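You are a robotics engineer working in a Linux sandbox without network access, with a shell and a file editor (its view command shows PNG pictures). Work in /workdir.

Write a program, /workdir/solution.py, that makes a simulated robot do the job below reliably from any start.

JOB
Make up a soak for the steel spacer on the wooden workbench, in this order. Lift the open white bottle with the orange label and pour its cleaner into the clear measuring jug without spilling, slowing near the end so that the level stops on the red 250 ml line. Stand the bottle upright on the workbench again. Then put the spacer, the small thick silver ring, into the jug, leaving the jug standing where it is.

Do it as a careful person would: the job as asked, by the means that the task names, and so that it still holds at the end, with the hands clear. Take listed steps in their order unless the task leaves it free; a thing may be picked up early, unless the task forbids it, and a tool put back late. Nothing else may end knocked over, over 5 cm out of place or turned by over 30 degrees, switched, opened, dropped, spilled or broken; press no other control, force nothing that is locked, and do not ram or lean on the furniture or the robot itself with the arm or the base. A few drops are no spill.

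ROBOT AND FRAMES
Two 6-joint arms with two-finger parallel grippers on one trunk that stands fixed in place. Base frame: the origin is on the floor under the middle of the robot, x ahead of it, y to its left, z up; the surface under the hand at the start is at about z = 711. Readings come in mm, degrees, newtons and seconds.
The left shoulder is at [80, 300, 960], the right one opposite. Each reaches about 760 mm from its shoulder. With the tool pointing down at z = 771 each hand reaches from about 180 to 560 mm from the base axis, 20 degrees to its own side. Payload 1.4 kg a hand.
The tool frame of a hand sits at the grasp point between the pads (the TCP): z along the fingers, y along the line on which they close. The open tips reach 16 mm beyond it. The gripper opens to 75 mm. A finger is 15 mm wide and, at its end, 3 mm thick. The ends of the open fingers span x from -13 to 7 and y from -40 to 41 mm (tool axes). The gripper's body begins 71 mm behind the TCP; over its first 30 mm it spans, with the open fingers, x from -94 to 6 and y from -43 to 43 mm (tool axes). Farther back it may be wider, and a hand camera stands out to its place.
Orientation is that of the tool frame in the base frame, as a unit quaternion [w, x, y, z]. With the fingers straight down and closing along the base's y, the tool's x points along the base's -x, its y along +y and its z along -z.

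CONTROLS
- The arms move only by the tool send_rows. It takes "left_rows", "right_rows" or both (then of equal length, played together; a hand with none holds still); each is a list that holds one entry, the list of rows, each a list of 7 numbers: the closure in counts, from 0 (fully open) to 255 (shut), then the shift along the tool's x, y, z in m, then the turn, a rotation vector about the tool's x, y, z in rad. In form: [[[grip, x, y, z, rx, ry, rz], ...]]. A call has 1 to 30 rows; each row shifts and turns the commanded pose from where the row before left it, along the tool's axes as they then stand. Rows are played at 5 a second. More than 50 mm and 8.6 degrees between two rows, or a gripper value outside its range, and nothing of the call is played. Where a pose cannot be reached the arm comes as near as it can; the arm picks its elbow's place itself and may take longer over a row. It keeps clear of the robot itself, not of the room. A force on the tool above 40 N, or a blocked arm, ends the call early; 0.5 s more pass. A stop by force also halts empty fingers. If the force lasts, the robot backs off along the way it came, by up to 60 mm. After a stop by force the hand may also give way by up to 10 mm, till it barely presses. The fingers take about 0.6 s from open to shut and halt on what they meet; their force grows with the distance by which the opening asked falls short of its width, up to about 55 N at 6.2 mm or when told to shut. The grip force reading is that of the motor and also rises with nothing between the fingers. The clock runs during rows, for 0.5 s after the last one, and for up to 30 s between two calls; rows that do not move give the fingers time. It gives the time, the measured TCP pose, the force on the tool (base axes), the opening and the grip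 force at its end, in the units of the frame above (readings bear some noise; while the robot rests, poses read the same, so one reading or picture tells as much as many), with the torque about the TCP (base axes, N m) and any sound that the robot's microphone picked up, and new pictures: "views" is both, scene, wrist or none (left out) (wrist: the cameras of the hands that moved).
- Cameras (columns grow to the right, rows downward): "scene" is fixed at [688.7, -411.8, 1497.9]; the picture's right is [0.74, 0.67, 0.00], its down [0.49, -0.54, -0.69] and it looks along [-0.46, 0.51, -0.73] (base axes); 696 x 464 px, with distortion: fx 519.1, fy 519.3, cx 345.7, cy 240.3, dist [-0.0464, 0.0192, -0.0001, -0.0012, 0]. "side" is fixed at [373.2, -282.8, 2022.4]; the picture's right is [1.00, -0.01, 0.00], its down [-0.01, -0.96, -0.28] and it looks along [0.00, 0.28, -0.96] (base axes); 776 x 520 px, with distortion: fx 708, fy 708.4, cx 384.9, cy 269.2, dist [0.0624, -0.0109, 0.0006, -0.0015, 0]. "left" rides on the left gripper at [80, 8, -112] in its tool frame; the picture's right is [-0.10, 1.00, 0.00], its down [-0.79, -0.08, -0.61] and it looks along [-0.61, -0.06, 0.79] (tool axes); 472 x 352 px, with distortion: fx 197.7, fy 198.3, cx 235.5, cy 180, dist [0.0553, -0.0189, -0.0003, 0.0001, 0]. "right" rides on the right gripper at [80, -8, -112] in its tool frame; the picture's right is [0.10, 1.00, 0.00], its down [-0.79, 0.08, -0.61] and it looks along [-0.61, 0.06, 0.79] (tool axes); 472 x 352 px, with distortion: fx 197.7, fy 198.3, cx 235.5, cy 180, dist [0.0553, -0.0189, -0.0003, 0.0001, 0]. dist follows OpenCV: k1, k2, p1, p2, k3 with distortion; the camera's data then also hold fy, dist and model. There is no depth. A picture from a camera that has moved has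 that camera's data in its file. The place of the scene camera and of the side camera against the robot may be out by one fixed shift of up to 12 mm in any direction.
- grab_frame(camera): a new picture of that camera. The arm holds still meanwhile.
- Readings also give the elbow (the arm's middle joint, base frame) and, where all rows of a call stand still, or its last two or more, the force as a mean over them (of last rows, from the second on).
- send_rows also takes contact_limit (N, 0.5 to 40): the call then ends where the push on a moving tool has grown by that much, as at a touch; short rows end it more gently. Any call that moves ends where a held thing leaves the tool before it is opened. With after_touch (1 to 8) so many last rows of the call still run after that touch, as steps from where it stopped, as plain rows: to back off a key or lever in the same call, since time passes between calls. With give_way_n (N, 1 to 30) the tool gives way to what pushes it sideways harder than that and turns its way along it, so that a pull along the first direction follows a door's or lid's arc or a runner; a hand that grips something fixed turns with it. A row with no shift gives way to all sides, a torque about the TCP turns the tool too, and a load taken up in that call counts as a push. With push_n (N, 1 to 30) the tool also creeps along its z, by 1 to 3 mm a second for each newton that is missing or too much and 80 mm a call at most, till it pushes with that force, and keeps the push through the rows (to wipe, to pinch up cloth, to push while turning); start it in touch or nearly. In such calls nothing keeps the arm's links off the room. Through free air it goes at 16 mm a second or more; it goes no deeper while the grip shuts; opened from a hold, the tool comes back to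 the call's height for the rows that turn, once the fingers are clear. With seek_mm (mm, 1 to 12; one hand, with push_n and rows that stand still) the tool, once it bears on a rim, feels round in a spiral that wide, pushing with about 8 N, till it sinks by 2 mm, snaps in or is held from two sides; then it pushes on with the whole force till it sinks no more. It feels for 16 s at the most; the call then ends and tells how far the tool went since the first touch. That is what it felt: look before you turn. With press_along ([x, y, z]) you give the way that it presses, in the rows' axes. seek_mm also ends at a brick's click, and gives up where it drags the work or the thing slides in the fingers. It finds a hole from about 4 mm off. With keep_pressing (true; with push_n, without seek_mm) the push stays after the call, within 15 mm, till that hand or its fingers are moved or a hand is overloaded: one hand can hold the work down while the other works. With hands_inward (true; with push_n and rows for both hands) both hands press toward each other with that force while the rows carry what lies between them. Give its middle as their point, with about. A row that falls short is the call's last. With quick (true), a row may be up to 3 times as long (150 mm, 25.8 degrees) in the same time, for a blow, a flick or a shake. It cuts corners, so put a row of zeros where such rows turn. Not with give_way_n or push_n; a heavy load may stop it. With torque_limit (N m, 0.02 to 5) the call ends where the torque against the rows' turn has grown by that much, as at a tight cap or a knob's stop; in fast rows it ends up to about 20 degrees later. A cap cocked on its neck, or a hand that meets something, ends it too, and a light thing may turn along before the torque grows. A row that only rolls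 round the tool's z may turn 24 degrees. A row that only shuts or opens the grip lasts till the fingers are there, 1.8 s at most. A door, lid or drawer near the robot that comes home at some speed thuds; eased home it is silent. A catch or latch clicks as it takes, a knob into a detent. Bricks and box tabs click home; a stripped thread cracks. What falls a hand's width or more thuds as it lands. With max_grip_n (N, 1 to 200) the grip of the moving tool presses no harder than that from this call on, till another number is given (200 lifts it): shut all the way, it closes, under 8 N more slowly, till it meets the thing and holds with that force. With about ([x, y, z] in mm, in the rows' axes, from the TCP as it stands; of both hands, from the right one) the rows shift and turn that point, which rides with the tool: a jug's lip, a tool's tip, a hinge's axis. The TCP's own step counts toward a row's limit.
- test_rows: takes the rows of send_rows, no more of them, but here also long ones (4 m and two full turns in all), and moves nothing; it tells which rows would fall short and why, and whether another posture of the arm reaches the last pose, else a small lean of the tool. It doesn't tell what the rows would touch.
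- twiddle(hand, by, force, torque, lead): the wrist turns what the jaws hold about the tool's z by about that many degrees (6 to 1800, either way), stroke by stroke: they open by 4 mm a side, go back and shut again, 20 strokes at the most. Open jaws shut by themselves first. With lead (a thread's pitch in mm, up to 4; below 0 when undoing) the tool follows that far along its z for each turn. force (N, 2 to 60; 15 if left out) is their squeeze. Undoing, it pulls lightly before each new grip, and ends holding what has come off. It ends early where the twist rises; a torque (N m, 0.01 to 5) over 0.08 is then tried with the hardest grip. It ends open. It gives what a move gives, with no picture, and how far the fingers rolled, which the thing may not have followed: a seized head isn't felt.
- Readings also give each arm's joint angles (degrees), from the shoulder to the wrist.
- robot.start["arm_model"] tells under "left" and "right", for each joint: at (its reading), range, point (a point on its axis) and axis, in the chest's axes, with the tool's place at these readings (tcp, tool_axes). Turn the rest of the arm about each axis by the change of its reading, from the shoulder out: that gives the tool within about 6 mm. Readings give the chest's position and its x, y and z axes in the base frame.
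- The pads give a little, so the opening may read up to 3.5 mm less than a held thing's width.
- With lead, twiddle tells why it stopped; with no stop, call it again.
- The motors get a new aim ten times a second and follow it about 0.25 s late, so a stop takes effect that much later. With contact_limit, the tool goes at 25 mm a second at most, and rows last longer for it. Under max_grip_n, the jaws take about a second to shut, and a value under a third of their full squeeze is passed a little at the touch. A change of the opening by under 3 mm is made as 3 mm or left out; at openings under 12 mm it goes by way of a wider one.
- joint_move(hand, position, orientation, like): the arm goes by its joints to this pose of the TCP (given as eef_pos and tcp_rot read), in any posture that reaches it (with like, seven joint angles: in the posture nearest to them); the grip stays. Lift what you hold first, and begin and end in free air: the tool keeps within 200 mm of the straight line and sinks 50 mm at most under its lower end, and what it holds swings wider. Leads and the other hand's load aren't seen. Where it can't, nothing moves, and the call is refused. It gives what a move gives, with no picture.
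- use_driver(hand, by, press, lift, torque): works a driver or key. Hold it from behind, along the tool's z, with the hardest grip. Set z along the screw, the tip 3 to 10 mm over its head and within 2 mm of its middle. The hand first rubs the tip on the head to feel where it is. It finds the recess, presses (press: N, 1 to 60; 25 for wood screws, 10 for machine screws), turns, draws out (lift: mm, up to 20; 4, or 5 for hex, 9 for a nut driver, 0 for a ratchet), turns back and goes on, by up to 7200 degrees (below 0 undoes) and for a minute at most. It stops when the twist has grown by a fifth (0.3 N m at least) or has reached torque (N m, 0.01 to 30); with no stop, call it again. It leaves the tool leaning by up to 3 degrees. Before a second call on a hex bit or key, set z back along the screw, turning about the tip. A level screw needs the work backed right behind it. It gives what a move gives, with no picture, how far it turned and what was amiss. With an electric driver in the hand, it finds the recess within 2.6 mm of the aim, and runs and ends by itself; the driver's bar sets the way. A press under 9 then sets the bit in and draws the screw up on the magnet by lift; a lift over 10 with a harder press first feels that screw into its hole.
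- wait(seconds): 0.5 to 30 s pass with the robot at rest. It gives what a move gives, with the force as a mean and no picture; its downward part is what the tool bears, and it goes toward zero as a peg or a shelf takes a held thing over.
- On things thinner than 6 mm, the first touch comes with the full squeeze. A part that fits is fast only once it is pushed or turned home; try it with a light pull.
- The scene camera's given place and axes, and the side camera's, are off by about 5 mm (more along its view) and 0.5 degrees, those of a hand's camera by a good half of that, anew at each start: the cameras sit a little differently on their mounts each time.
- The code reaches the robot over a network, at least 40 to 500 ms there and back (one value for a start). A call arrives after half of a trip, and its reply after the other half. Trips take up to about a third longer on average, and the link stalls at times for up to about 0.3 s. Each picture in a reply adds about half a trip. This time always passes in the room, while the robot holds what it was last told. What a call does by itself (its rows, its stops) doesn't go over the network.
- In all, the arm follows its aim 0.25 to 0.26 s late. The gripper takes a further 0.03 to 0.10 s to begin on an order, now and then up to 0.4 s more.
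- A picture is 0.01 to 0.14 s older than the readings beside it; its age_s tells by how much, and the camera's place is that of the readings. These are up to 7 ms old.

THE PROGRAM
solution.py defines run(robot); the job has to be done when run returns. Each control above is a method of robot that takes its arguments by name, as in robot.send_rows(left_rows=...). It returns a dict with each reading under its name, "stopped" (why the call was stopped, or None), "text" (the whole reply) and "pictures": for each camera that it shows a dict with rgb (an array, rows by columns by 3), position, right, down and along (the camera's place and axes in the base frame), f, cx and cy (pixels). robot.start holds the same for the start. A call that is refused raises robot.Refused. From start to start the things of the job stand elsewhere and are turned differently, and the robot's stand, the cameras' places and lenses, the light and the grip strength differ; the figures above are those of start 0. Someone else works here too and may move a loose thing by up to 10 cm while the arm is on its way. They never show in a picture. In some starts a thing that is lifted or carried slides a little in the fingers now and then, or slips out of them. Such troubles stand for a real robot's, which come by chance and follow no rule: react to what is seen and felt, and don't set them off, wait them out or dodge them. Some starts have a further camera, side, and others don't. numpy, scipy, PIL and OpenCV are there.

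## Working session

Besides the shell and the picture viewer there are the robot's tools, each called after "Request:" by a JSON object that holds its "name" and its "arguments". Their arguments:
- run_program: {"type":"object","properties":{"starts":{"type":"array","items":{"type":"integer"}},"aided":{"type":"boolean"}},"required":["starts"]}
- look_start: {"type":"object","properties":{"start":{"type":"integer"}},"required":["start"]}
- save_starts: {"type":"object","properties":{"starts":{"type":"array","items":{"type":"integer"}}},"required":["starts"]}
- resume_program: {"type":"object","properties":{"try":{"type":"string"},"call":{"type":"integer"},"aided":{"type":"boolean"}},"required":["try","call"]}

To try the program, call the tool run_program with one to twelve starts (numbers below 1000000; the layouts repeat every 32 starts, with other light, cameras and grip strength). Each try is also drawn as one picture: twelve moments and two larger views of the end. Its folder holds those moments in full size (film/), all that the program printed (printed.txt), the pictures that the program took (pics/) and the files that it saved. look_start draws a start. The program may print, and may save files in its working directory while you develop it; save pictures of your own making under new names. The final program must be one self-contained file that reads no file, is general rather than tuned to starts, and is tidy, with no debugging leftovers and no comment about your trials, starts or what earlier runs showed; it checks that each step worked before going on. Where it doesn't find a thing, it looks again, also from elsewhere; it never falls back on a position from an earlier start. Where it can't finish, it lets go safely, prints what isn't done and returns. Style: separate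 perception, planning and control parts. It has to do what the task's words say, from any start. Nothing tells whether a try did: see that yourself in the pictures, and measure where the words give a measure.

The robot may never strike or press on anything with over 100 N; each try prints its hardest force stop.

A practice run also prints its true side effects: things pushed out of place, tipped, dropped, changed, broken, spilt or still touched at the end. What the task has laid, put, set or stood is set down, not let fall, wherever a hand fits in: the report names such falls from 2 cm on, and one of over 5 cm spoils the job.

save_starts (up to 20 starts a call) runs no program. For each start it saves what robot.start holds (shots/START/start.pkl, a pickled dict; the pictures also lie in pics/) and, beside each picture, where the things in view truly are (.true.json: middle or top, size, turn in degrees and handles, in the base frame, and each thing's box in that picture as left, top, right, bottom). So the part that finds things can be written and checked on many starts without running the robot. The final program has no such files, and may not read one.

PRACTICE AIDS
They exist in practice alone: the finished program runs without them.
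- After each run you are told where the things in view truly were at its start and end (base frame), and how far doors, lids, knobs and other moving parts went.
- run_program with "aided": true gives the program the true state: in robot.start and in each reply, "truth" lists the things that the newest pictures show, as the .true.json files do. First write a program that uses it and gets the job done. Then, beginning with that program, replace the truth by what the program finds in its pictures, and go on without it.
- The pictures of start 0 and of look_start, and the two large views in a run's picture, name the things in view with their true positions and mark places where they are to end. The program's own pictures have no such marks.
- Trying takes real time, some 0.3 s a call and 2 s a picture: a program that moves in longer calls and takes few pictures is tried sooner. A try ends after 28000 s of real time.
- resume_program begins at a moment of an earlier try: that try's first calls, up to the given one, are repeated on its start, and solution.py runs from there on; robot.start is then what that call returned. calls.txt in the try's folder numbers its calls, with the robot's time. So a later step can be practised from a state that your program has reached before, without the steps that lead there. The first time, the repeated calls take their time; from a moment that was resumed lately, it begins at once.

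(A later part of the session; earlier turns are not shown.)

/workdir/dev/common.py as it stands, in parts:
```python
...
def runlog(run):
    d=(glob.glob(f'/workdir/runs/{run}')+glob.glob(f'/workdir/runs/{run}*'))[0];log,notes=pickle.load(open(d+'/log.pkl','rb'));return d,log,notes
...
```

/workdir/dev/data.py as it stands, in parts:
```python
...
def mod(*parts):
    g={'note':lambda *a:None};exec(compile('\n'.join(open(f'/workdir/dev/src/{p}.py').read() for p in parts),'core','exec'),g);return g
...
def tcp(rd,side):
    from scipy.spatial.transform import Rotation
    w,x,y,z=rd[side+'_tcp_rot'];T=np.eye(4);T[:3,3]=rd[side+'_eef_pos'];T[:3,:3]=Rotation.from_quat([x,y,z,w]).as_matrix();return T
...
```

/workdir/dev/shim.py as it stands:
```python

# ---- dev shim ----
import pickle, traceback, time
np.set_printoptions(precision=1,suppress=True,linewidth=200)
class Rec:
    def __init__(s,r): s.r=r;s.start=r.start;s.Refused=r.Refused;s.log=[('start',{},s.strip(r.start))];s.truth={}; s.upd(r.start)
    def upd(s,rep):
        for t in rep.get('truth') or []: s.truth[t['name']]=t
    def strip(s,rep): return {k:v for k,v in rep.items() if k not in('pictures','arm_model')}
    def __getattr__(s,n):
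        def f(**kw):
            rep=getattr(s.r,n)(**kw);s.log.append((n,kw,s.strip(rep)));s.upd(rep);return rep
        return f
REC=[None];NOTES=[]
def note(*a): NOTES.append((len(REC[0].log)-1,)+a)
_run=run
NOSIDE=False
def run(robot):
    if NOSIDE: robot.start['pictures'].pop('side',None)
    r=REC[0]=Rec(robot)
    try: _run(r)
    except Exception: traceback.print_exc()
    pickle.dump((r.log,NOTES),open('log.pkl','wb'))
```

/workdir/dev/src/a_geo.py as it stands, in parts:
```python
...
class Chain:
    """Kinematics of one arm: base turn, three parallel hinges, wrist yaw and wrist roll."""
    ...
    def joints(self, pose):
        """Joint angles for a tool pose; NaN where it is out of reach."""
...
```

Request:
{"name": "run_program", "arguments": {"starts": [116,105,106,111], "aided": true}}

```text
start 116: the program ran to its end; ended at 309 s after 278 calls; force stops 0; side effects: none; picture: runs/024_start116/film.png
truly, at the start (base frame, mm): bath cleaner bottle middle [439.0, -302.0, 835.0], turned -8.0 degrees; measuring jug middle [465.0, -13.0, 783.0], turned 33.0 degrees; wooden workbench top [660.0, -137.0, 711.0], turned -90.0 degrees; thick steel spacer middle [334.0, 126.0, 720.0], turned -167.0 degrees; vice jaw middle [310.0, -720.0, 781.0], slid to 0.0 (shut 0.0, open 80.0); vice screw bar middle [235.0, -720.0, 757.0], turned to 0.0 degrees (shut 0.0, open 200.0); lid middle [500.0, -430.0, 723.0], turned -90.0 degrees; red test probe middle [600.0, 453.0, 722.0], turned 90.0 degrees; two-core probe lead middle [668.0, 293.0, 714.0]; steel parts dish middle [590.0, -670.0, 732.0], turned -90.0 degrees; long end link nut middle [600.0, -5.0, 759.0], turned -90.0 degrees; test supply power key middle [755.0, 374.0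, 738.0], slid to -0.0 (shut 0.0, open 2.0); red bar bush middle [620.0, -400.0, 733.0], turned -90.0 degrees; red bar bush middle [610.0, -310.0, 733.0], turned -90.0 degrees
truly, at the end (base frame, mm): bath cleaner bottle middle [419.0, -337.0, 835.0], turned 38.0 degrees; measuring jug middle [465.0, -13.0, 783.0], turned 33.0 degrees; wooden workbench top [660.0, -137.0, 711.0], turned -90.0 degrees; thick steel spacer middle [471.0, -38.0, 724.0], turned -123.0 degrees; lid middle [500.0, -430.0, 723.0], turned -90.0 degrees; vice jaw middle [310.0, -720.0, 781.0], slid to 0.0 (shut 0.0, open 80.0); vice screw bar middle [235.0, -720.0, 757.0], turned to 0.0 degrees (shut 0.0, open 200.0); red test probe middle [600.0, 453.0, 722.0], turned 90.0 degrees; red bar bush middle [620.0, -400.0, 733.0], turned -90.0 degrees; red bar bush middle [610.0, -310.0, 733.0], turned -90.0 degrees
truly, parts that move: vice jaw slides from 0 (shut) to 80 (open) mm: 0 at the start, 0 to 0 on the way, 0 at the end; vice screw bar turns from 0 (shut) to 200 (open) degrees: 0 at the start, 0 to 0 on the way, 0 at the end; test supply power key slides from 0 (shut) to 2 (open) mm: -0 at the start, -0 to -0 on the way, -0 at the end; parts bath run key slides from 0 (shut) to 2 (open) mm: -0 at the start, -0 to -0 on the way, -0 at the end; parts scale tare button slides from 0 (shut) to 2 (open) mm: -0 at the start, -0 to -0 on the way, -0 at the end
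inject swing -22
The jug holds 245 ml.
inject rim 47.781326995604026
Starting the step again: injected.

start 105: the program ran to its end; ended at 914 s after 443 calls; force stops 1, the hardest at 40 N; side effects: cleaner tipped; spilled 238 ml or g; jug was pushed out of place; something was spilt; picture: runs/024_start105/film.png
truly, at the start (base frame, mm): bath cleaner bottle middle [337.0, -278.0, 835.0], turned -116.0 degrees; measuring jug middle [460.0, 33.0, 783.0], turned -21.0 degrees; wooden workbench top [660.0, -137.0, 711.0], turned -90.0 degrees; thick steel spacer middle [403.0, 172.0, 720.0], turned 21.0 degrees; lid middle [500.0, -430.0, 723.0], turned -90.0 degrees; red bar bush middle [610.0, -310.0, 733.0], turned -90.0 degrees; red bar bush middle [620.0, -400.0, 733.0], turned -90.0 degrees; red test probe middle [600.0, 453.0, 722.0], turned 90.0 degrees; two-core probe lead middle [668.0, 293.0, 714.0]; short end link nut middle [665.0, -160.0, 759.0], turned 90.0 degrees; long end link middle [600.0, -106.0, 742.0], turned -90.0 degrees; short end link middle [665.0, -84.0, 742.0], turned 90.0 degrees; long end link nut middle [600.0, -5.0, 759.0], turned -90.0 degrees; test supply power key middle [755.0, 374.0, 738.0], slid to -0.0 (shut 0.0, open 2.0); grease tub lid middle [730.0, -480.0, 760.0], turned -90.0 degrees; grease tub middle [730.0, -480.0, 736.0], turned -90.0 degrees
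truly, at the end (base frame, mm): bath cleaner bottle middle [428.0, -138.0, 742.0], turned -137.0 degrees; measuring jug middle [463.0, 114.0, 783.0], turned 6.0 degrees; wooden workbench top [660.0, -137.0, 711.0], turned -90.0 degrees; thick steel spacer middle [403.0, 172.0, 720.0], turned 21.0 degrees; lid middle [500.0, -430.0, 723.0], turned -90.0 degrees; red bar bush middle [610.0, -310.0, 733.0], turned -90.0 degrees; red bar bush middle [620.0, -400.0, 733.0], turned -90.0 degrees; short end link nut middle [665.0, -160.0, 759.0], turned 90.0 degrees; red test probe middle [600.0, 453.0, 722.0], turned 90.0 degrees; vice jaw middle [310.0, -720.0, 781.0], slid to 0.0 (shut 0.0, open 80.0); long end link middle [616.0, -104.0, 742.0], turned -97.0 degrees; grease tub lid middle [730.0, -480.0, 760.0], turned -90.0 degrees
truly, parts that move: test supply power key slides from 0 (shut) to 2 (open) mm: -0 at the start, -0 to -0 on the way, -0 at the end; vice jaw slides from 0 (shut) to 80 (open) mm: 0 at the start, 0 to 0 on the way, 0 at the end; vice screw bar turns from 0 (shut) to 200 (open) degrees: 0 at the start, 0 to 0 on the way, 0 at the end; parts scale tare button slides from 0 (shut) to 2 (open) mm: -0 at the start, -0 to -0 on the way, -0 at the end; parts bath run key slides from 0 (shut) to 2 (open) mm: -0 at the start, -0 to -0 on the way, -0 at the end
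inject swing 22
Starting the step again: a move ended early (stopped in row 1 (right hand): the arm was blocked; the commanded pose is now the measured one).
Starting the step again: a move was refused (row 1 steps farther than a row can; nothing moved).
Starting the step again: a move ended early (stopped in row 6 (right hand): the force on the tool passed its limit at 40 N (the readings are from after the stop); the commanded pose is now the measured one).
Starting the step again: a move was refused (row 1 steps farther than a row can; nothing moved).
Starting the step again: the bottle is not seen where it was.
Starting the step again: the bottle is not seen where it was.
Starting the step again: the bottle is nowhere to be seen.
Starting the step again: the bottle is nowhere to be seen.
Starting the step again: the bottle is nowhere to be seen.
Starting the step again: the bottle is nowhere to be seen.
Starting the step again: the bottle is nowhere to be seen.
Starting the step again: the bottle is nowhere to be seen.
Starting the step again: the bottle is nowhere to be seen.
Starting the step again: the bottle is nowhere to be seen.
Starting the step again: the bottle is nowhere to be seen.
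Not done: pour the cleaner up to the 250 ml line; stand the bottle on the bench; put the spacer into the jug.

start 106: the program ran to its end; ended at 272 s after 269 calls; force stops 0; side effects: none; picture: runs/024_start106/film.png
truly, at the start (base frame, mm): bath cleaner bottle middle [493.0, -81.0, 835.0], turned -21.0 degrees; measuring jug middle [518.0, 79.0, 783.0], turned 18.0 degrees; wooden workbench top [710.0, -37.0, 711.0], turned -90.0 degrees; thick steel spacer middle [451.0, 305.0, 720.0], turned -4.0 degrees; lid middle [550.0, -330.0, 723.0], turned -90.0 degrees; red bar bush middle [670.0, -300.0, 733.0], turned -90.0 degrees; red bar bush middle [660.0, -210.0, 733.0], turned -90.0 degrees; vice jaw middle [360.0, -620.0, 781.0], slid to 0.0 (shut 0.0, open 80.0); long end link nut middle [650.0, 95.0, 759.0], turned -90.0 degrees; vice screw bar middle [285.0, -620.0, 757.0], turned to 0.0 degrees (shut 0.0, open 200.0); two-core probe lead middle [718.0, 393.0, 714.0]; red test probe middle [650.0, 553.0, 722.0], turned 90.0 degrees; steel parts dish middle [640.0, -570.0, 732.0], turned -90.0 degrees; grease tub lid middle [780.0, -380.0, 760.0], turned -90.0 degrees; long end link middle [650.0, -6.0, 742.0], turned -90.0 degrees; short end link nut middle [715.0, -60.0, 759.0], turned 90.0 degrees
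truly, at the end (base frame, mm): bath cleaner bottle middle [503.0, -78.0, 835.0], turned 61.0 degrees; measuring jug middle [519.0, 78.0, 783.0], turned 18.0 degrees; wooden workbench top [710.0, -37.0, 711.0], turned -90.0 degrees; thick steel spacer middle [530.0, 62.0, 724.0], turned 180.0 degrees; vice jaw middle [360.0, -620.0, 781.0], slid to 0.0 (shut 0.0, open 80.0); vice screw bar middle [285.0, -620.0, 757.0], turned to 0.0 degrees (shut 0.0, open 200.0); lid middle [550.0, -330.0, 723.0], turned -90.0 degrees
truly, parts that move: vice jaw slides from 0 (shut) to 80 (open) mm: 0 at the start, 0 to 0 on the way, 0 at the end; vice screw bar turns from 0 (shut) to 200 (open) degrees: 0 at the start, 0 to 0 on the way, 0 at the end; parts bath run key slides from 0 (shut) to 2 (open) mm: -0 at the start, -0 to -0 on the way, -0 at the end; parts scale tare button slides from 0 (shut) to 2 (open) mm: -0 at the start, -0 to -0 on the way, -0 at the end; test supply power key slides from 0 (shut) to 2 (open) mm: -0 at the start, -0 to -0 on the way, -0 at the end
inject swing 12
The jug holds 244 ml.
inject rim 48.45455289130686
Starting the step again: injected.

start 111: the program ran to its end; ended at 390 s after 338 calls; force stops 0; side effects: none; picture: runs/024_start111/film.png
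truly, at the start (base frame, mm): bath cleaner bottle middle [389.0, -263.0, 835.0], turned 115.0 degrees; measuring jug middle [456.0, -6.0, 783.0], turned 63.0 degrees; wooden workbench top [710.0, -87.0, 711.0], turned -90.0 degrees; thick steel spacer middle [482.0, 245.0, 720.0], turned -75.0 degrees; lid middle [550.0, -380.0, 723.0], turned -90.0 degrees; red bar bush middle [660.0, -260.0, 733.0], turned -90.0 degrees; red bar bush middle [670.0, -350.0, 733.0], turned -90.0 degrees; short end link nut middle [715.0, -110.0, 759.0], turned 90.0 degrees; grease tub lid middle [780.0, -430.0, 760.0], turned -90.0 degrees; long end link middle [650.0, -56.0, 742.0], turned -90.0 degrees; grease tub middle [780.0, -430.0, 736.0], turned -90.0 degrees; red test probe middle [650.0, 503.0, 722.0], turned 90.0 degrees; two-core probe lead middle [718.0, 343.0, 714.0]; short end link middle [715.0, -34.0, 742.0], turned 90.0 degrees; long end link nut middle [650.0, 45.0, 759.0], turned -90.0 degrees; steel parts dish middle [640.0, -620.0, 732.0], turned -90.0 degrees
truly, at the end (base frame, mm): bath cleaner bottle middle [392.0, -267.0, 835.0], turned 37.0 degrees; measuring jug middle [456.0, -6.0, 783.0], turned 63.0 degrees; wooden workbench top [710.0, -87.0, 711.0], turned -90.0 degrees; thick steel spacer middle [470.0, -39.0, 724.0], turned 173.0 degrees; vice jaw middle [360.0, -670.0, 781.0], slid to 0.0 (shut 0.0, open 80.0); vice screw bar middle [285.0, -670.0, 757.0], turned to 0.0 degrees (shut 0.0, open 200.0); lid middle [550.0, -380.0, 723.0], turned -90.0 degrees
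truly, parts that move: vice jaw slides from 0 (shut) to 80 (open) mm: 0 at the start, 0 to 0 on the way, 0 at the end; vice screw bar turns from 0 (shut) to 200 (open) degrees: 0 at the start, 0 to 0 on the way, 0 at the end; parts scale tare button slides from 0 (shut) to 2 (open) mm: -0 at the start, -0 to -0 on the way, -0 at the end; parts bath run key slides from 0 (shut) to 2 (open) mm: -0 at the start, -0 to -0 on the way, -0 at the end; test supply power key slides from 0 (shut) to 2 (open) mm: -0 at the start, -0 to -0 on the way, -0 at the end
inject swing -22
Starting the step again: the bottle does not sit in the hand as it was taken.
The jug holds 246 ml.
inject rim 48.40737611407505
Starting the step again: injected.
```

```bash
cd /workdir/dev; export OMP_NUM_THREADS=1; python tl.py 024_start105,024_start116,024_start111 | cut -c1-2300; cat > t54.py <<'E'
from data import *;G=mod('a_geo','b_see','c_plan');globals().update(G)
d,log,notes=runlog(sys.argv[1]);ch=Chain(sys.argv[4] if len(sys.argv)>4 else 'right');side=sys.argv[4] if len(sys.argv)>4 else 'right'
for i in range(int(sys.argv[2]),int(sys.argv[3])):
    n,kw,r=log[i]
    if n=='send_rows' and side+'_rows' in kw:
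        rows=np.array(kw[side+'_rows'][0]);T=tcp(r,side)
        print(i,len(rows),'max %.0f mm %.1f°'%(1000*norm(rows[:,1:4],axis=1).max(),np.degrees(norm(rows[:,4:],axis=1).max())),T[:3,3],ch.joints(T),np.array(r[side+'_joint angles']),np.array(r[side+'_contact_force']),r[side+'_grip_width'],r['stopped'] and r['text'][:330])
E
python t54.py 024_start105 55 85
```

```text
== 024_start105
0 B[337,-278,835,-116,0] J[460,33,783,-21,0] S[403,172,720,21,0] | 6 find jug [445, 33, 0] 0 find bottle [337, -283, 65] 0 plan 65.1 -18.7 | 10 b q0.59 t5 [363,-284,727] | 16 b q0.60 t6 [361,-280,727] | 20 B[337,-278,835,-113,0] neck 34.3 | 21 B[344,-280,835,-129,0] | 27 find jug [446, 33, 0] 0 find bottle [342, -284, 52] 0 plan 52.8 0.00 | 31 b q0.66 t7 [352,-315,711] | 35 b q0.49 t7 [346,-309,710] | 39 b q0.48 t8 [347,-305,713] | 44 b q0.43 t8 [348,-303,719] | 45 B[345,-277,836,-129,1] | 50 body 59.4 | 52 find jug [447, 34, 0] 0 | 59 j q0.24 t3 [449,31,718] | 66 j q0.30 t3 [449,30,719] | 67 B[342,-276,842,-130,2] | 69 weight 5.6 | 73 held q0.18 corr[2, 12, 2] 3° err[5, 8, 33] 8° held q0.32 corr[-11, 11, -4] 15° err[-8, 7, 26] -1° held q0.14 corr[0, 6, -2] 15° err[1, 2, 28] 18° held q0.21 corr[-13, -4, 0] 30° err[-10, -8, 31] -4° held q0.11 corr[-3, -18, 0] 30° err[0, -22, 30] 31° | 75 STOP stopped in row 1 (right hand): the arm was blocked; the commanded pose is now the measured one trouble a move ended early (stopped in row 1 (right hand): the arm was blocked; the commanded pose is now the measured one) trouble a move was refused (row 1 steps farther than a row can; nothing moved) | 76 B[537,6,819,-118,50] J[466,116,783,3,0] STOP stopped in row 6 (right hand): the force on the tool passed its limit at 40 N (the readings are from after the stop); the commanded pose is now the measured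 one trouble a move ended early (stopped in row 6 (right hand): the force on the tool passed its limit at 40 N (the readings are from after the stop); the commanded pose is now the measured one) trouble a move was refused (row 1 steps farther than a row can; nothing moved) | 77 B[535,5,819,-118,51] | 79 B[369,-228,837,-122,6] | 80 B[369,-224,840,-118,7] | 82 held q0.30 corr[-3, -6, 1] 1° err[-3, -12, 7] 14° | 83 B[372,-222,837,-117,7] | 84 B[369,-221,837,-115,8] | 86 held q0.23 corr[-10, -19, 0] 2° err[-15, -31, 4] 7° held q0.58 corr[3, 5, -7] 15° err[-1, -6, -3] -0° | 87 B[385,-222,839,-117,15] | 88 B[382,-223,839,-118,15] | 90 held q0.49 corr[-2, 1, -1] 2° err[-1, -5, -2] 0° | 91 B[379,-223,839,-117,15] | 93 B[402,-225,838,-116,11] | 94 B[406,-225,838,-116,11] d0.8 | 95 B[498,-185,833,-111,28] | 96 B[435,-137,779,-132,70] | 97 B[427,-138,742,-137,90] | 99 J[463,114,783,6,0] | 
== 024_start116
0 B[439,-302,835,-8,0] J[465,-13,783,33,0] S[334,126,720,-167,0] | 6 find jug [444, -25, 0] 0 find bottle [431, -306, 172] 0 plan -8.0 50.0 | 10 b q0.74 t2 [436,-312,711] | 16 b q0.68 t2 [436,-310,710] | 22 neck 36.3 | 23 B[442,-301,835,48,0] | 29 find jug [445, -23, 0] 0 find bottle [436, -304, 47] 0 plan 47.9 0.00 | 33 b q0.59 t4 [425,-305,698] | 39 b q0.50 t5 [428,-306,698] | 43 b q0.46 t5 [432,-305,698] | 49 b q0.37 t5 [435,-304,700] | 51 B[444,-300,835,48,1] | 55 B[443,-299,835,46,1] body 58.9 | 57 find jug [445, -23, 0] 0 | 64 j q0.34 t4 [446,-23,717] | 71 j q0.33 t4 [445,-25,717] | 72 B[441,-299,841,46,1] | 74 weight 6.0 | 79 held q0.28 corr[-2, 0, 0] 11° err[-12, -10, 23] -12° | 82 held q0.30 corr[4, 3, -5] 5° err[-6, -9, 18] -9° | 85 held q0.41 corr[0, 1, -11] 3° err[-7, -6, 5] -5° | 103 held q0.63 corr[4, 4, -10] 6° err[-7, -1, -2] 0° | 128 held q0.61 corr[6, 3, -13] 7°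 err[-7, -1, -2] 0° | 132 held q0.54 corr[-1, -1, -1] 3° err[-6, -2, -3] 1° | 176 volume 244.5 | 181 held q0.33 corr[1, -10, 0] 6° err[-11, -18, 6] -4° | 184 held q0.44 corr[6, 19, 0] 2° err[-2, 2, 5] -16° | 187 held q0.45 corr[1, 0, 0] 3° err[-1, 2, 5] -15° | 191 B[438,-310,842,44,15] d5.4 | 192 B[440,-310,840,44,15] d2.2 | 194 B[438,-308,840,43,15] | 195 B[419,-337,835,38,0] | 199 find bottle [412, -340, 37] 0 | 201 find jug [447, -23, 0] 0 find spacer [328, 123, 0] 0 | 205 s q0.58 t3 [324,120,710] | 211 s q0.47 t3 [328,121,708] | 217 s q0.40 t3 [330,124,710] | 222 spacer 33.0 | 223 S[329,129,764,-166,2] | 224 S[366,291,796,-115,23] | 225 S[371,291,764,-102,71] | 226 S[371,290,732,-102,72] | 227 S[365,290,731,-101,73] | 228 S[365,290,734,-101,73] | 229 S[371,290,728,-94,90] | 231 trouble injected | 234 find jug [446, -22, 0] 0 ring 0.00 0.01 find spacer [365, 281, -169] 0 | 238 s q0.35 t1 [370,283,708] | 244 s q0.34 t1 [372,286,706] | 250 s q0.30 t1 [373,287,707] | 256 S[367,279,728,-106,90] spacer 33.1 | 257 S[364,286,770,-105,90] | 258 S[449,-21,921,-133,84] | 261 j q0.26 t2 [443,-28,714] | 262 S[446,-23,889,-133,84] | 263 S[450,-25,890,-134,84] | 267 j q0.27 t2 [445,-25,714] | 268 S[448,-21,824,-133,83] | 269 S[446,-19,821,-133,84] | 270 S[449,-22,823,-133,83] | 273 S[448,-21,821,-133,84] | 274 S[471,-38,724,-123,180] | 278 ring 0.47 0.32 | 
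== 024_start111
0 B[389,-263,835,115,0] J[456,-6,783,63,0] S[482,245,720,-75,0] | 6 find jug [438, -14, 0] 0 find bottle [378, -261, 114] 0 plan 114.9 -61.1 | 10 b q0.68 t1 [382,-264,707] | 16 b q0.66 t1 [385,-264,707] | 20 B[392,-262,835,115,1] neck 36.7 | 21 B[407,-270,836,54,2] | 23 B[412,-271,835,54,0] | 27 find jug [440, -18, 0] 0 find bottle [400, -269, 54] 0 plan 54.6 0.00 | 31 b q0.67 t4 [401,-272,707] | 36 b q0.59 t2 [407,-269,707] | 42 b q0.51 t2 [409,-270,706] | 46 b q0.47 t3 [408,-271,707] | 47 B[413,-269,836,54,1] | 51 B[415,-268,836,53,2] body 59.3 | 53 find jug [439, -18, 0] 0 | 60 j q0.31 t3 [449,-28,705] | 66 j q0.35 t3 [447,-26,707] | 67 B[410,-267,841,53,3] | 69 weight 5.9 | 74 held q0.24 corr[-10, 0, 4] 9° err[-26, -5, 18] -9° held q0.09 corr[-12, 16, -2] 13° err[-27, 9, 11] -21° held q0.41 corr[4, 8, -10] 22° err[-10, 2, 4] 0° | 77 held q0.59 corr[0, 0, -4] 1° err[-9, 2, -2] 0° | 78 trouble the bottle does not sit in the hand as it was taken | 83 held q0.40 corr[0, -2, -2] 6° err[-18, -4, 6] -3° | 87 held q0.55 corr[10, 3, 12] 3° err[-4, 2, 18] -9° | 90 held q0.39 corr[-1, 0, -5] 5° err[-4, 1, 12] -7° | 93 B[389,-265,840,44,7] | 94 B[391,-265,838,44,7] d2.6 | 95 B[396,-265,838,45,7] d0.6 | 97 B[398,-274,836,45,2] | 98 B[397,-281,835,37,0] | 102 find jug [439, -16, 0] 0 find bottle [385, -279, 37] 0 plan 37.8 0.00 | 106 b q0.71 t4 [387,-282,705] | 112 b q0.56 t1 [396,-279,703] | 116 b q0.49 t2 [395,-281,704] | 120 b q0.49 t4 [393,-283,703] | 121 B[400,-280,836,37,1] | 125 B[400,-278,836,35,2] body 59.3 | 127 find jug [439, -16, 0] 0 | 134 j q0.32 t3 [445,-21,708] | 139 j q0.35 t3 [446,-24,707] | 140 B[396,-278,842,35,3] | 142 weight 5.5 | 146 held q0.48 corr[9, 6, -21] 4° err[-9, 1, -2] 0° | 149 held q0.59 corr[0, 2, -1] 1° err[-10, 1, -4] 1° | 167 held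 q0.65 corr[4, -6, -4] 3° err[-10, 1, -3] 1° | 171 held q0.66 corr[0, -1, 0] 0° err[-10, 1, -2] 1° | 196 held q0.55 corr[0, -2, 0] 2° err[-10, 1, -2] 1° | 242 volume 245.8 | 247 held q0.57 corr[18, 13, -10] 7° err[-10, 1, 0] -0° | 251 held q0.57 corr[-6, -6, 0] 1° err[-11, 0, -2] 1° | 255 B[386,-266,842,37,1] d5.1 | 256 B[386,-266,837,37,1] d5.6 | 257 B[390,-267,835,37,1] d1.9 | 259 B[392,-267,835,37,0] | 264 find bottle [379, -266, -141] 0 | 266 find jug [440, -16, 0] 0 find spacer [474, 248, 0] 0 | 270 s q
67 8 max 5 mm 0.9° [ 333.2 -289.4  853.5] [-21.   -7.  156.5  -0.2  52.5 -62.4] [-21.2  -6.9   0.  156.5  -0.2  37.3 -62.5] [  2.3  -0.1 -11.1] 59.4 None
68 6 max 11 mm 0.1° [ 326.7 -280.7  917.4] [-19.5 -21.9 149.5  19.8  52.1 -60.2] [-19.7 -21.8   0.  149.5  20.   37.7 -60.4] [ 1.1 -0.1 -9. ] 59.4 None
69 1 max 2 mm 0.4° [ 326.7 -281.4  917.3] [-19.8 -21.8 149.4  20.   52.3 -60.5] [-19.9 -21.8   0.  149.5  20.   37.7 -60.6] [ 1.5 -1.1 -7.4] 59.4 None
70 30 max 15 mm 2.3° [469.6 -63.1 917. ] [ 30.7  12.6 125.7 -14.7  10.1 -51.8] [ 30.6  12.6   0.  125.7 -14.6  79.9 -51.8] [-3.2 -2.4 -7.6] 59.4 None
71 1 max 3 mm 0.5° [469.3 -62.9 916.8] [ 30.7  12.6 125.6 -14.5  10.1 -51.9] [ 30.7  12.6   0.  125.7 -14.6  79.9 -52. ] [ 0.4 -1.  -5.6] 59.4 None
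74 1 max 8 mm 0.9° [471.  -61.1 920. ] [ 31.   12.7 124.6 -13.4   9.6 -52.5] [ 31.   12.6   0.  124.7 -13.4  80.4 -52.5] [-3.6 -3.5 -8. ] 59.4 None
75 1 max 4 mm 0.8° [446.3 -74.1 881.9] [ 30.9  14.  125.8  -7.   10.3 -51. ] [ 30.9  13.9   0.  125.9  -7.1  79.8 -51. ] [ 0.1  0.3 -3.8] 59.4 clock: 102.3
left_eef_pos: [408.1, 171.6, 816.7]
left_tcp_rot: [0.429, 0.531, 0.666, -0.301]
left_contact_force: [0.1, 0.2, 0.6]
left_torque: [-0.01, -0.03, 0.02]
left_grip_width: 74.9
left_grasp_force: 0.0
left_joint angles: [1.0, 24.0, 0.0, 134.8, -9.3, 31.5, -58.8]
left_elbow: [187.0, 298.0, 1200.9]
right_eef_pos: [446.3, -74
76 9 max 32 mm 4.8° [527.6  13.1 840.4] [ 38.6  41.   96.   -3.2  -2.8 -60.8] [ 38.6  40.9   0.   96.1  -3.2  92.9 -60.9] [ 4.2  2.4 -1.3] 59.1 clock: 104.5
left_eef_pos: [409.9, 175.8, 814.8]
left_tcp_rot: [0.427, 0.529, 0.672, -0.293]
left_contact_force: [-0.2, 0.8, -0.5]
left_torque: [0.03, 0.01, -0.01]
left_grip_width: 74.9
left_grasp_force: 0.1
left_joint angles: [0.7, 24.0, 0.0, 134.8, -9.3, 32.5, -58.8]
left_elbow: [187.0, 298.0, 1200.9]
right_eef_pos: [527.6, 13
77 4 max 8 mm 4.8° [526.1  12.7 839.7] [ 38.7  40.9  96.2  -2.9  -3.  -61.1] [ 38.7  40.9   0.   96.2  -2.8  93.  -61.2] [ 0.5 -1.1 -0.5] 59.1 None
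78 25 max 15 mm 2.7° [ 362.  -201.3  909. ] [  3.  -13.5 147.1   3.3  40.5 -47.5] [  2.9 -13.5   0.  147.1   3.4  49.5 -47.6] [ 5.7  1.7 -6.4] 59.1 None
79 7 max 13 mm 0.1° [ 363.  -239.   848.3] [ -8.1   0.5 154.9 -14.2  50.  -57.2] [ -8.2   0.4   0.  155.  -14.3  39.9 -57.2] [-2.   1.7  2.1] 59.1 None
80 9 max 3 mm 0.9° [ 362.9 -234.1  852.2] [ -8.    0.5 153.9 -11.5  52.4 -62.5] [ -8.2   0.6   0.  153.7 -11.2  37.4 -62.7] [ 1.6  1.5 -9.5] 59.1 None
83 4 max 10 mm 1.4° [ 363.9 -234.5  844.9] [-11.7   7.1 155.1 -19.5  61.  -64.1] [-11.8   7.1   0.  155.1 -19.5  29.  -64.1] [-1.6  0.3  5.8] 59.1 None
84 1 max 7 mm 3.7° [ 362.1 -231.7  845. ] [-11.4   7.1 155.1 -18.5  61.7 -66.7] [-11.5   7.1   0.  155.1 -18.4  28.3 -66.9] [-3.   1.1  2.5] 59.1 None
```

```bash
cd /workdir/dev; cat build.sh; wc -l src/*.py shim.py x_fault.py 2>/dev/null; ls; ls ../runs | tail -20
```

```text
#!/bin/bash
cd /workdir/dev; cat src/a_geo.py src/b_see.py src/c_plan.py src/d_arm.py src/e_job.py shim.py > ../solution.py; python -c "import ast;ast.parse(open('../solution.py').read())"
  164 src/a_geo.py
  758 src/b_see.py
  234 src/c_plan.py
  161 src/d_arm.py
  406 src/e_job.py
   23 shim.py
   37 x_fault.py
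 1783 total
bl2.pkl
blooks.pkl
build.sh
calib.py
common.py
data.py
dry.py
e1.py
e2.py
e3.py
e4.py
e5.py
exp.py
filled.pkl
fills.pkl
fitshape.py
jugavg.py
kin.py
mk.sh
pl.py
reach.py
sh.npy
shim.py
src
st.py
sub.py
t1.py
t10.py
t11.py
t12.py
t13.py
t14.py
t15.py
t16.py
t17.py
t18.py
t19.py
t2.py
t20.py
t21.py
t22.py
t23.py
t24.py
t25.py
t26.py
t27.py
t28.py
t29.py
t3.py
t30.py
t31.py
t32.py
t33.py
t34.py
t35.py
t36.py
t37.py
t38.py
t39.py
t4.py
t40.py
t41.py
t42.py
t43.py
t44.py
t45.py
t46.py
t47.py
t48.py
t49.py
t5.py
t50.py
t51.py
t52.py
t53.py
t54.py
t6.py
t7.py
t8.py
t9.py
tl.py
vexp.py
vg.py
vheld.py
vis0.py
vlook.py
vpour.py
x_fault.py
x_roll.py
022_start106
022_start107
022_start108
022_start109
022_start110
022_start111
022_start112
022_start113
023_start114
023_start115
023_start116
023_start117
023_start118
023_start119
023_start120
023_start133
024_start105
024_start106
024_start111
024_start116
```

```bash
cd /workdir/dev; cat src/d_arm.py
```

```text
# ======================================================================================
# Control
# ======================================================================================

class Link:
    """The robot's controls, with the newest readings."""

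    def __init__(self, robot):
        self.robot = robot
        self.readings, self.start_frames = robot.start, robot.start["pictures"]
        self.fixed_cameras = [name for name in ("side", "scene") if name in self.start_frames]

    def play(self, side, rows, **options):
        try:
            self.readings = self.robot.send_rows(**{side + "_rows": [rows]}, **options)
        except self.robot.Refused as refusal:
            raise Trouble(f"a move was refused ({refusal})")
        return self.readings["stopped"]

    def wait(self, seconds):
        self.readings = self.robot.wait(seconds=seconds)

    def frame(self, camera):
        return self.robot.grab_frame(camera=camera)["pictures"][camera]


class Arm:
    """One arm. Its joints are springs with friction, so the command has to lead the wanted pose."""
    STIFFNESS = np.radians([80, 80, 80, 10, 10, 10])
    FRICTION = np.array([0.15, 0.5, 0.45, 0.3, 0.45, 0.4])
    TOLERANCE = np.array([0.1, 0.15, 0.15, 0.3, 0.3, 0.4])
    MOST_LEAD = np.array([1.5, 2.5, 2.5, 4.0, 4.0, 4.0])
    SHUT = 255

    def __init__(self, link, side):
        self.link, self.side, self.chain = link, side, Chain(side)
        self.goal = self.command = self.pose
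        self.lead = np.zeros(6)
        self.weight, self.weight_at = 0.0, np.zeros(3)
        self.closure, self.way_out, self.rest = 0, None, look_pose(self.chain)

    @property
    def pose(self):
        w, x, y, z = self.link.readings[self.side + "_tcp_rot"]
        pose = shift(*self.link.readings[self.side + "_eef_pos"])
        pose[:3, :3] = Rotation.from_quat([x, y, z, w]).as_matrix()
        return pose

    @property
    def opening(self):
        return self.link.readings[self.side + "_grip_width"]

    def sag(self, q):
        """Joint deflections under one newton of load."""
        point = apply(self.chain.frames(q)[-1], self.weight_at)
        return self.chain.weight_torques(q, point) / self.STIFFNESS

    def _command_for(self, goal, weight, lead):
        q = self.chain.joints(goal)
        if np.isnan(q[0]):
            raise Trouble("a pose is out of reach")
        return self.chain.frames(q + lead - weight * self.sag(q))[-1]

    def _play(self, commands, **options):
        for first in range(0, len(commands), 30):
            rows = []
            for command in commands[first:first + 30]:
                step = untwist(inv(self.command) @ command)
                rows.append([self.closure, *map(float, np.r_[step[:3] / 1000, np.radians(step[3:])])])
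                self.command = command
            stopped = self.link.play(self.side, rows, **options)
            if stopped:
                self._start_afresh()
                raise Trouble(f"a move ended early ({stopped})")

    def _start_afresh(self):
        """After a stop, the robot is commanded to where the arm stands."""
        self.goal = self.command = self.pose
        self.weight, self.lead = self.weight if self.opening > 10 else 0.0, np.zeros(6)

    def move(self, *goals, speed=150.0, spin=30.0, weight=None, lead=None, **options):
        """Go straight through the goals; the borne weight and the lead change on the way."""
        path, change = [], 0 if weight is None else abs(weight - self.weight)
        for goal in goals:
            start = path[-1] if path else self.goal
            mm, degrees = distance(start, goal)
            count = int(np.ceil(5 * max(mm / speed, degrees / spin, 1e-3 + 0.25 * change)))
            path += [blend(start, goal, (i + 1) / count) for i in range(count)]
        weights = np.linspace(self.weight, self.weight if weight is None else weight, len(path) + 1)[1:]
        leads = np.linspace(self.lead, np.zeros(6) if lead is None else lead, len(path) + 1)[1:]
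        commands = [self._command_for(*step) for step in zip(path, weights, leads)]
        self.goal, self.weight, self.lead = path[-1], weights[-1], leads[-1]
        self._play(commands, **options)

    def _lead_toward(self, goal):
        """The lead that takes each joint from where it rests to the goal."""
        now = self.chain.joints(self.pose)
        way = self.chain.joints(goal) - now
        held = self.chain.joints(self.goal) + self.lead - now
        sign = np.sign(way)
        pulling = sign * np.maximum(sign * held, self.FRICTION)
        return np.nan_to_num(np.clip(np.where(abs(way) > self.TOLERANCE, pulling, held), -self.MOST_LEAD, self.MOST_LEAD))

    def place(self, goal, speed=60.0, spin=15.0, rounds=3, within=1.5):
        """Go to a pose and work off what friction leaves of the way."""
        for _ in range(rounds):
            self.move(goal, speed=speed, spin=spin, lead=self._lead_toward(goal))
            mm, degrees = distance(self.pose, goal)
            if mm < within and degrees < 0.6 * within:
                break

    def travel(self, goal, height=SAFE_HEIGHT):
        """Go up, across at a safe height and down to the goal."""
        def over(pose):
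            return [reachable(self.chain, shift(z=up) @ pose, up) for up in np.arange(height - pose[2, 3], 10, -45.0)[::-1]]

        if max(distance(self.goal, goal)) > 1:
            self.move(*over(self.goal), *over(goal)[::-1], goal)

    def weigh(self):
        """Take the borne weight from how far the joints sag."""
        q = self.chain.joints(self.goal)
        sag = self.sag(q) / self.FRICTION
        left = np.nan_to_num(self.chain.joints(self.pose) - q - self.lead) / self.FRICTION
        self.move(self.goal, weight=float(np.clip(self.weight + sag @ left / (sag @ sag), 0, 12)))

    def touch_down(self, most):
        """Sink in small steps until the bench bears what the hand holds."""
        for _ in range(int(most / 6)):
            height = self.pose[2, 3]
            self.move(shift(z=-6) @ self.goal, speed=20, lead=self.lead)
            note("down", height, self.pose[2, 3])
            if height - self.pose[2, 3] < 2.5:
                return
        raise Trouble("the bench was not met")

    def relax(self):
        """Take the strain out of the joints, so that nothing springs when the fingers open."""
        self.move(self.pose, weight=0.0, speed=30, spin=10)

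    def grip(self, closure, force=200):
        self.closure = closure
        self._play([self.command] * 4, max_grip_n=force)

    def holds(self, widths):
        return self.closure == self.SHUT and widths[0] < self.opening < widths[1]

    def withdraw(self, play=16):
        """Open by so many mm, leave by the way that the hand came and go up to rest."""
        if self.closure == self.SHUT:
            self.relax()
            self.grip(self.closure_for(self.opening + play))
        if self.way_out is not None:
            way_out, self.way_out = self.way_out, None
            self.place(self.goal @ way_out, speed=80, rounds=1)
        self.closure = 0
        self.travel(self.rest)

    def closure_for(self, opening):
        return int(self.SHUT * max(1 - opening / OPEN, 0))
```

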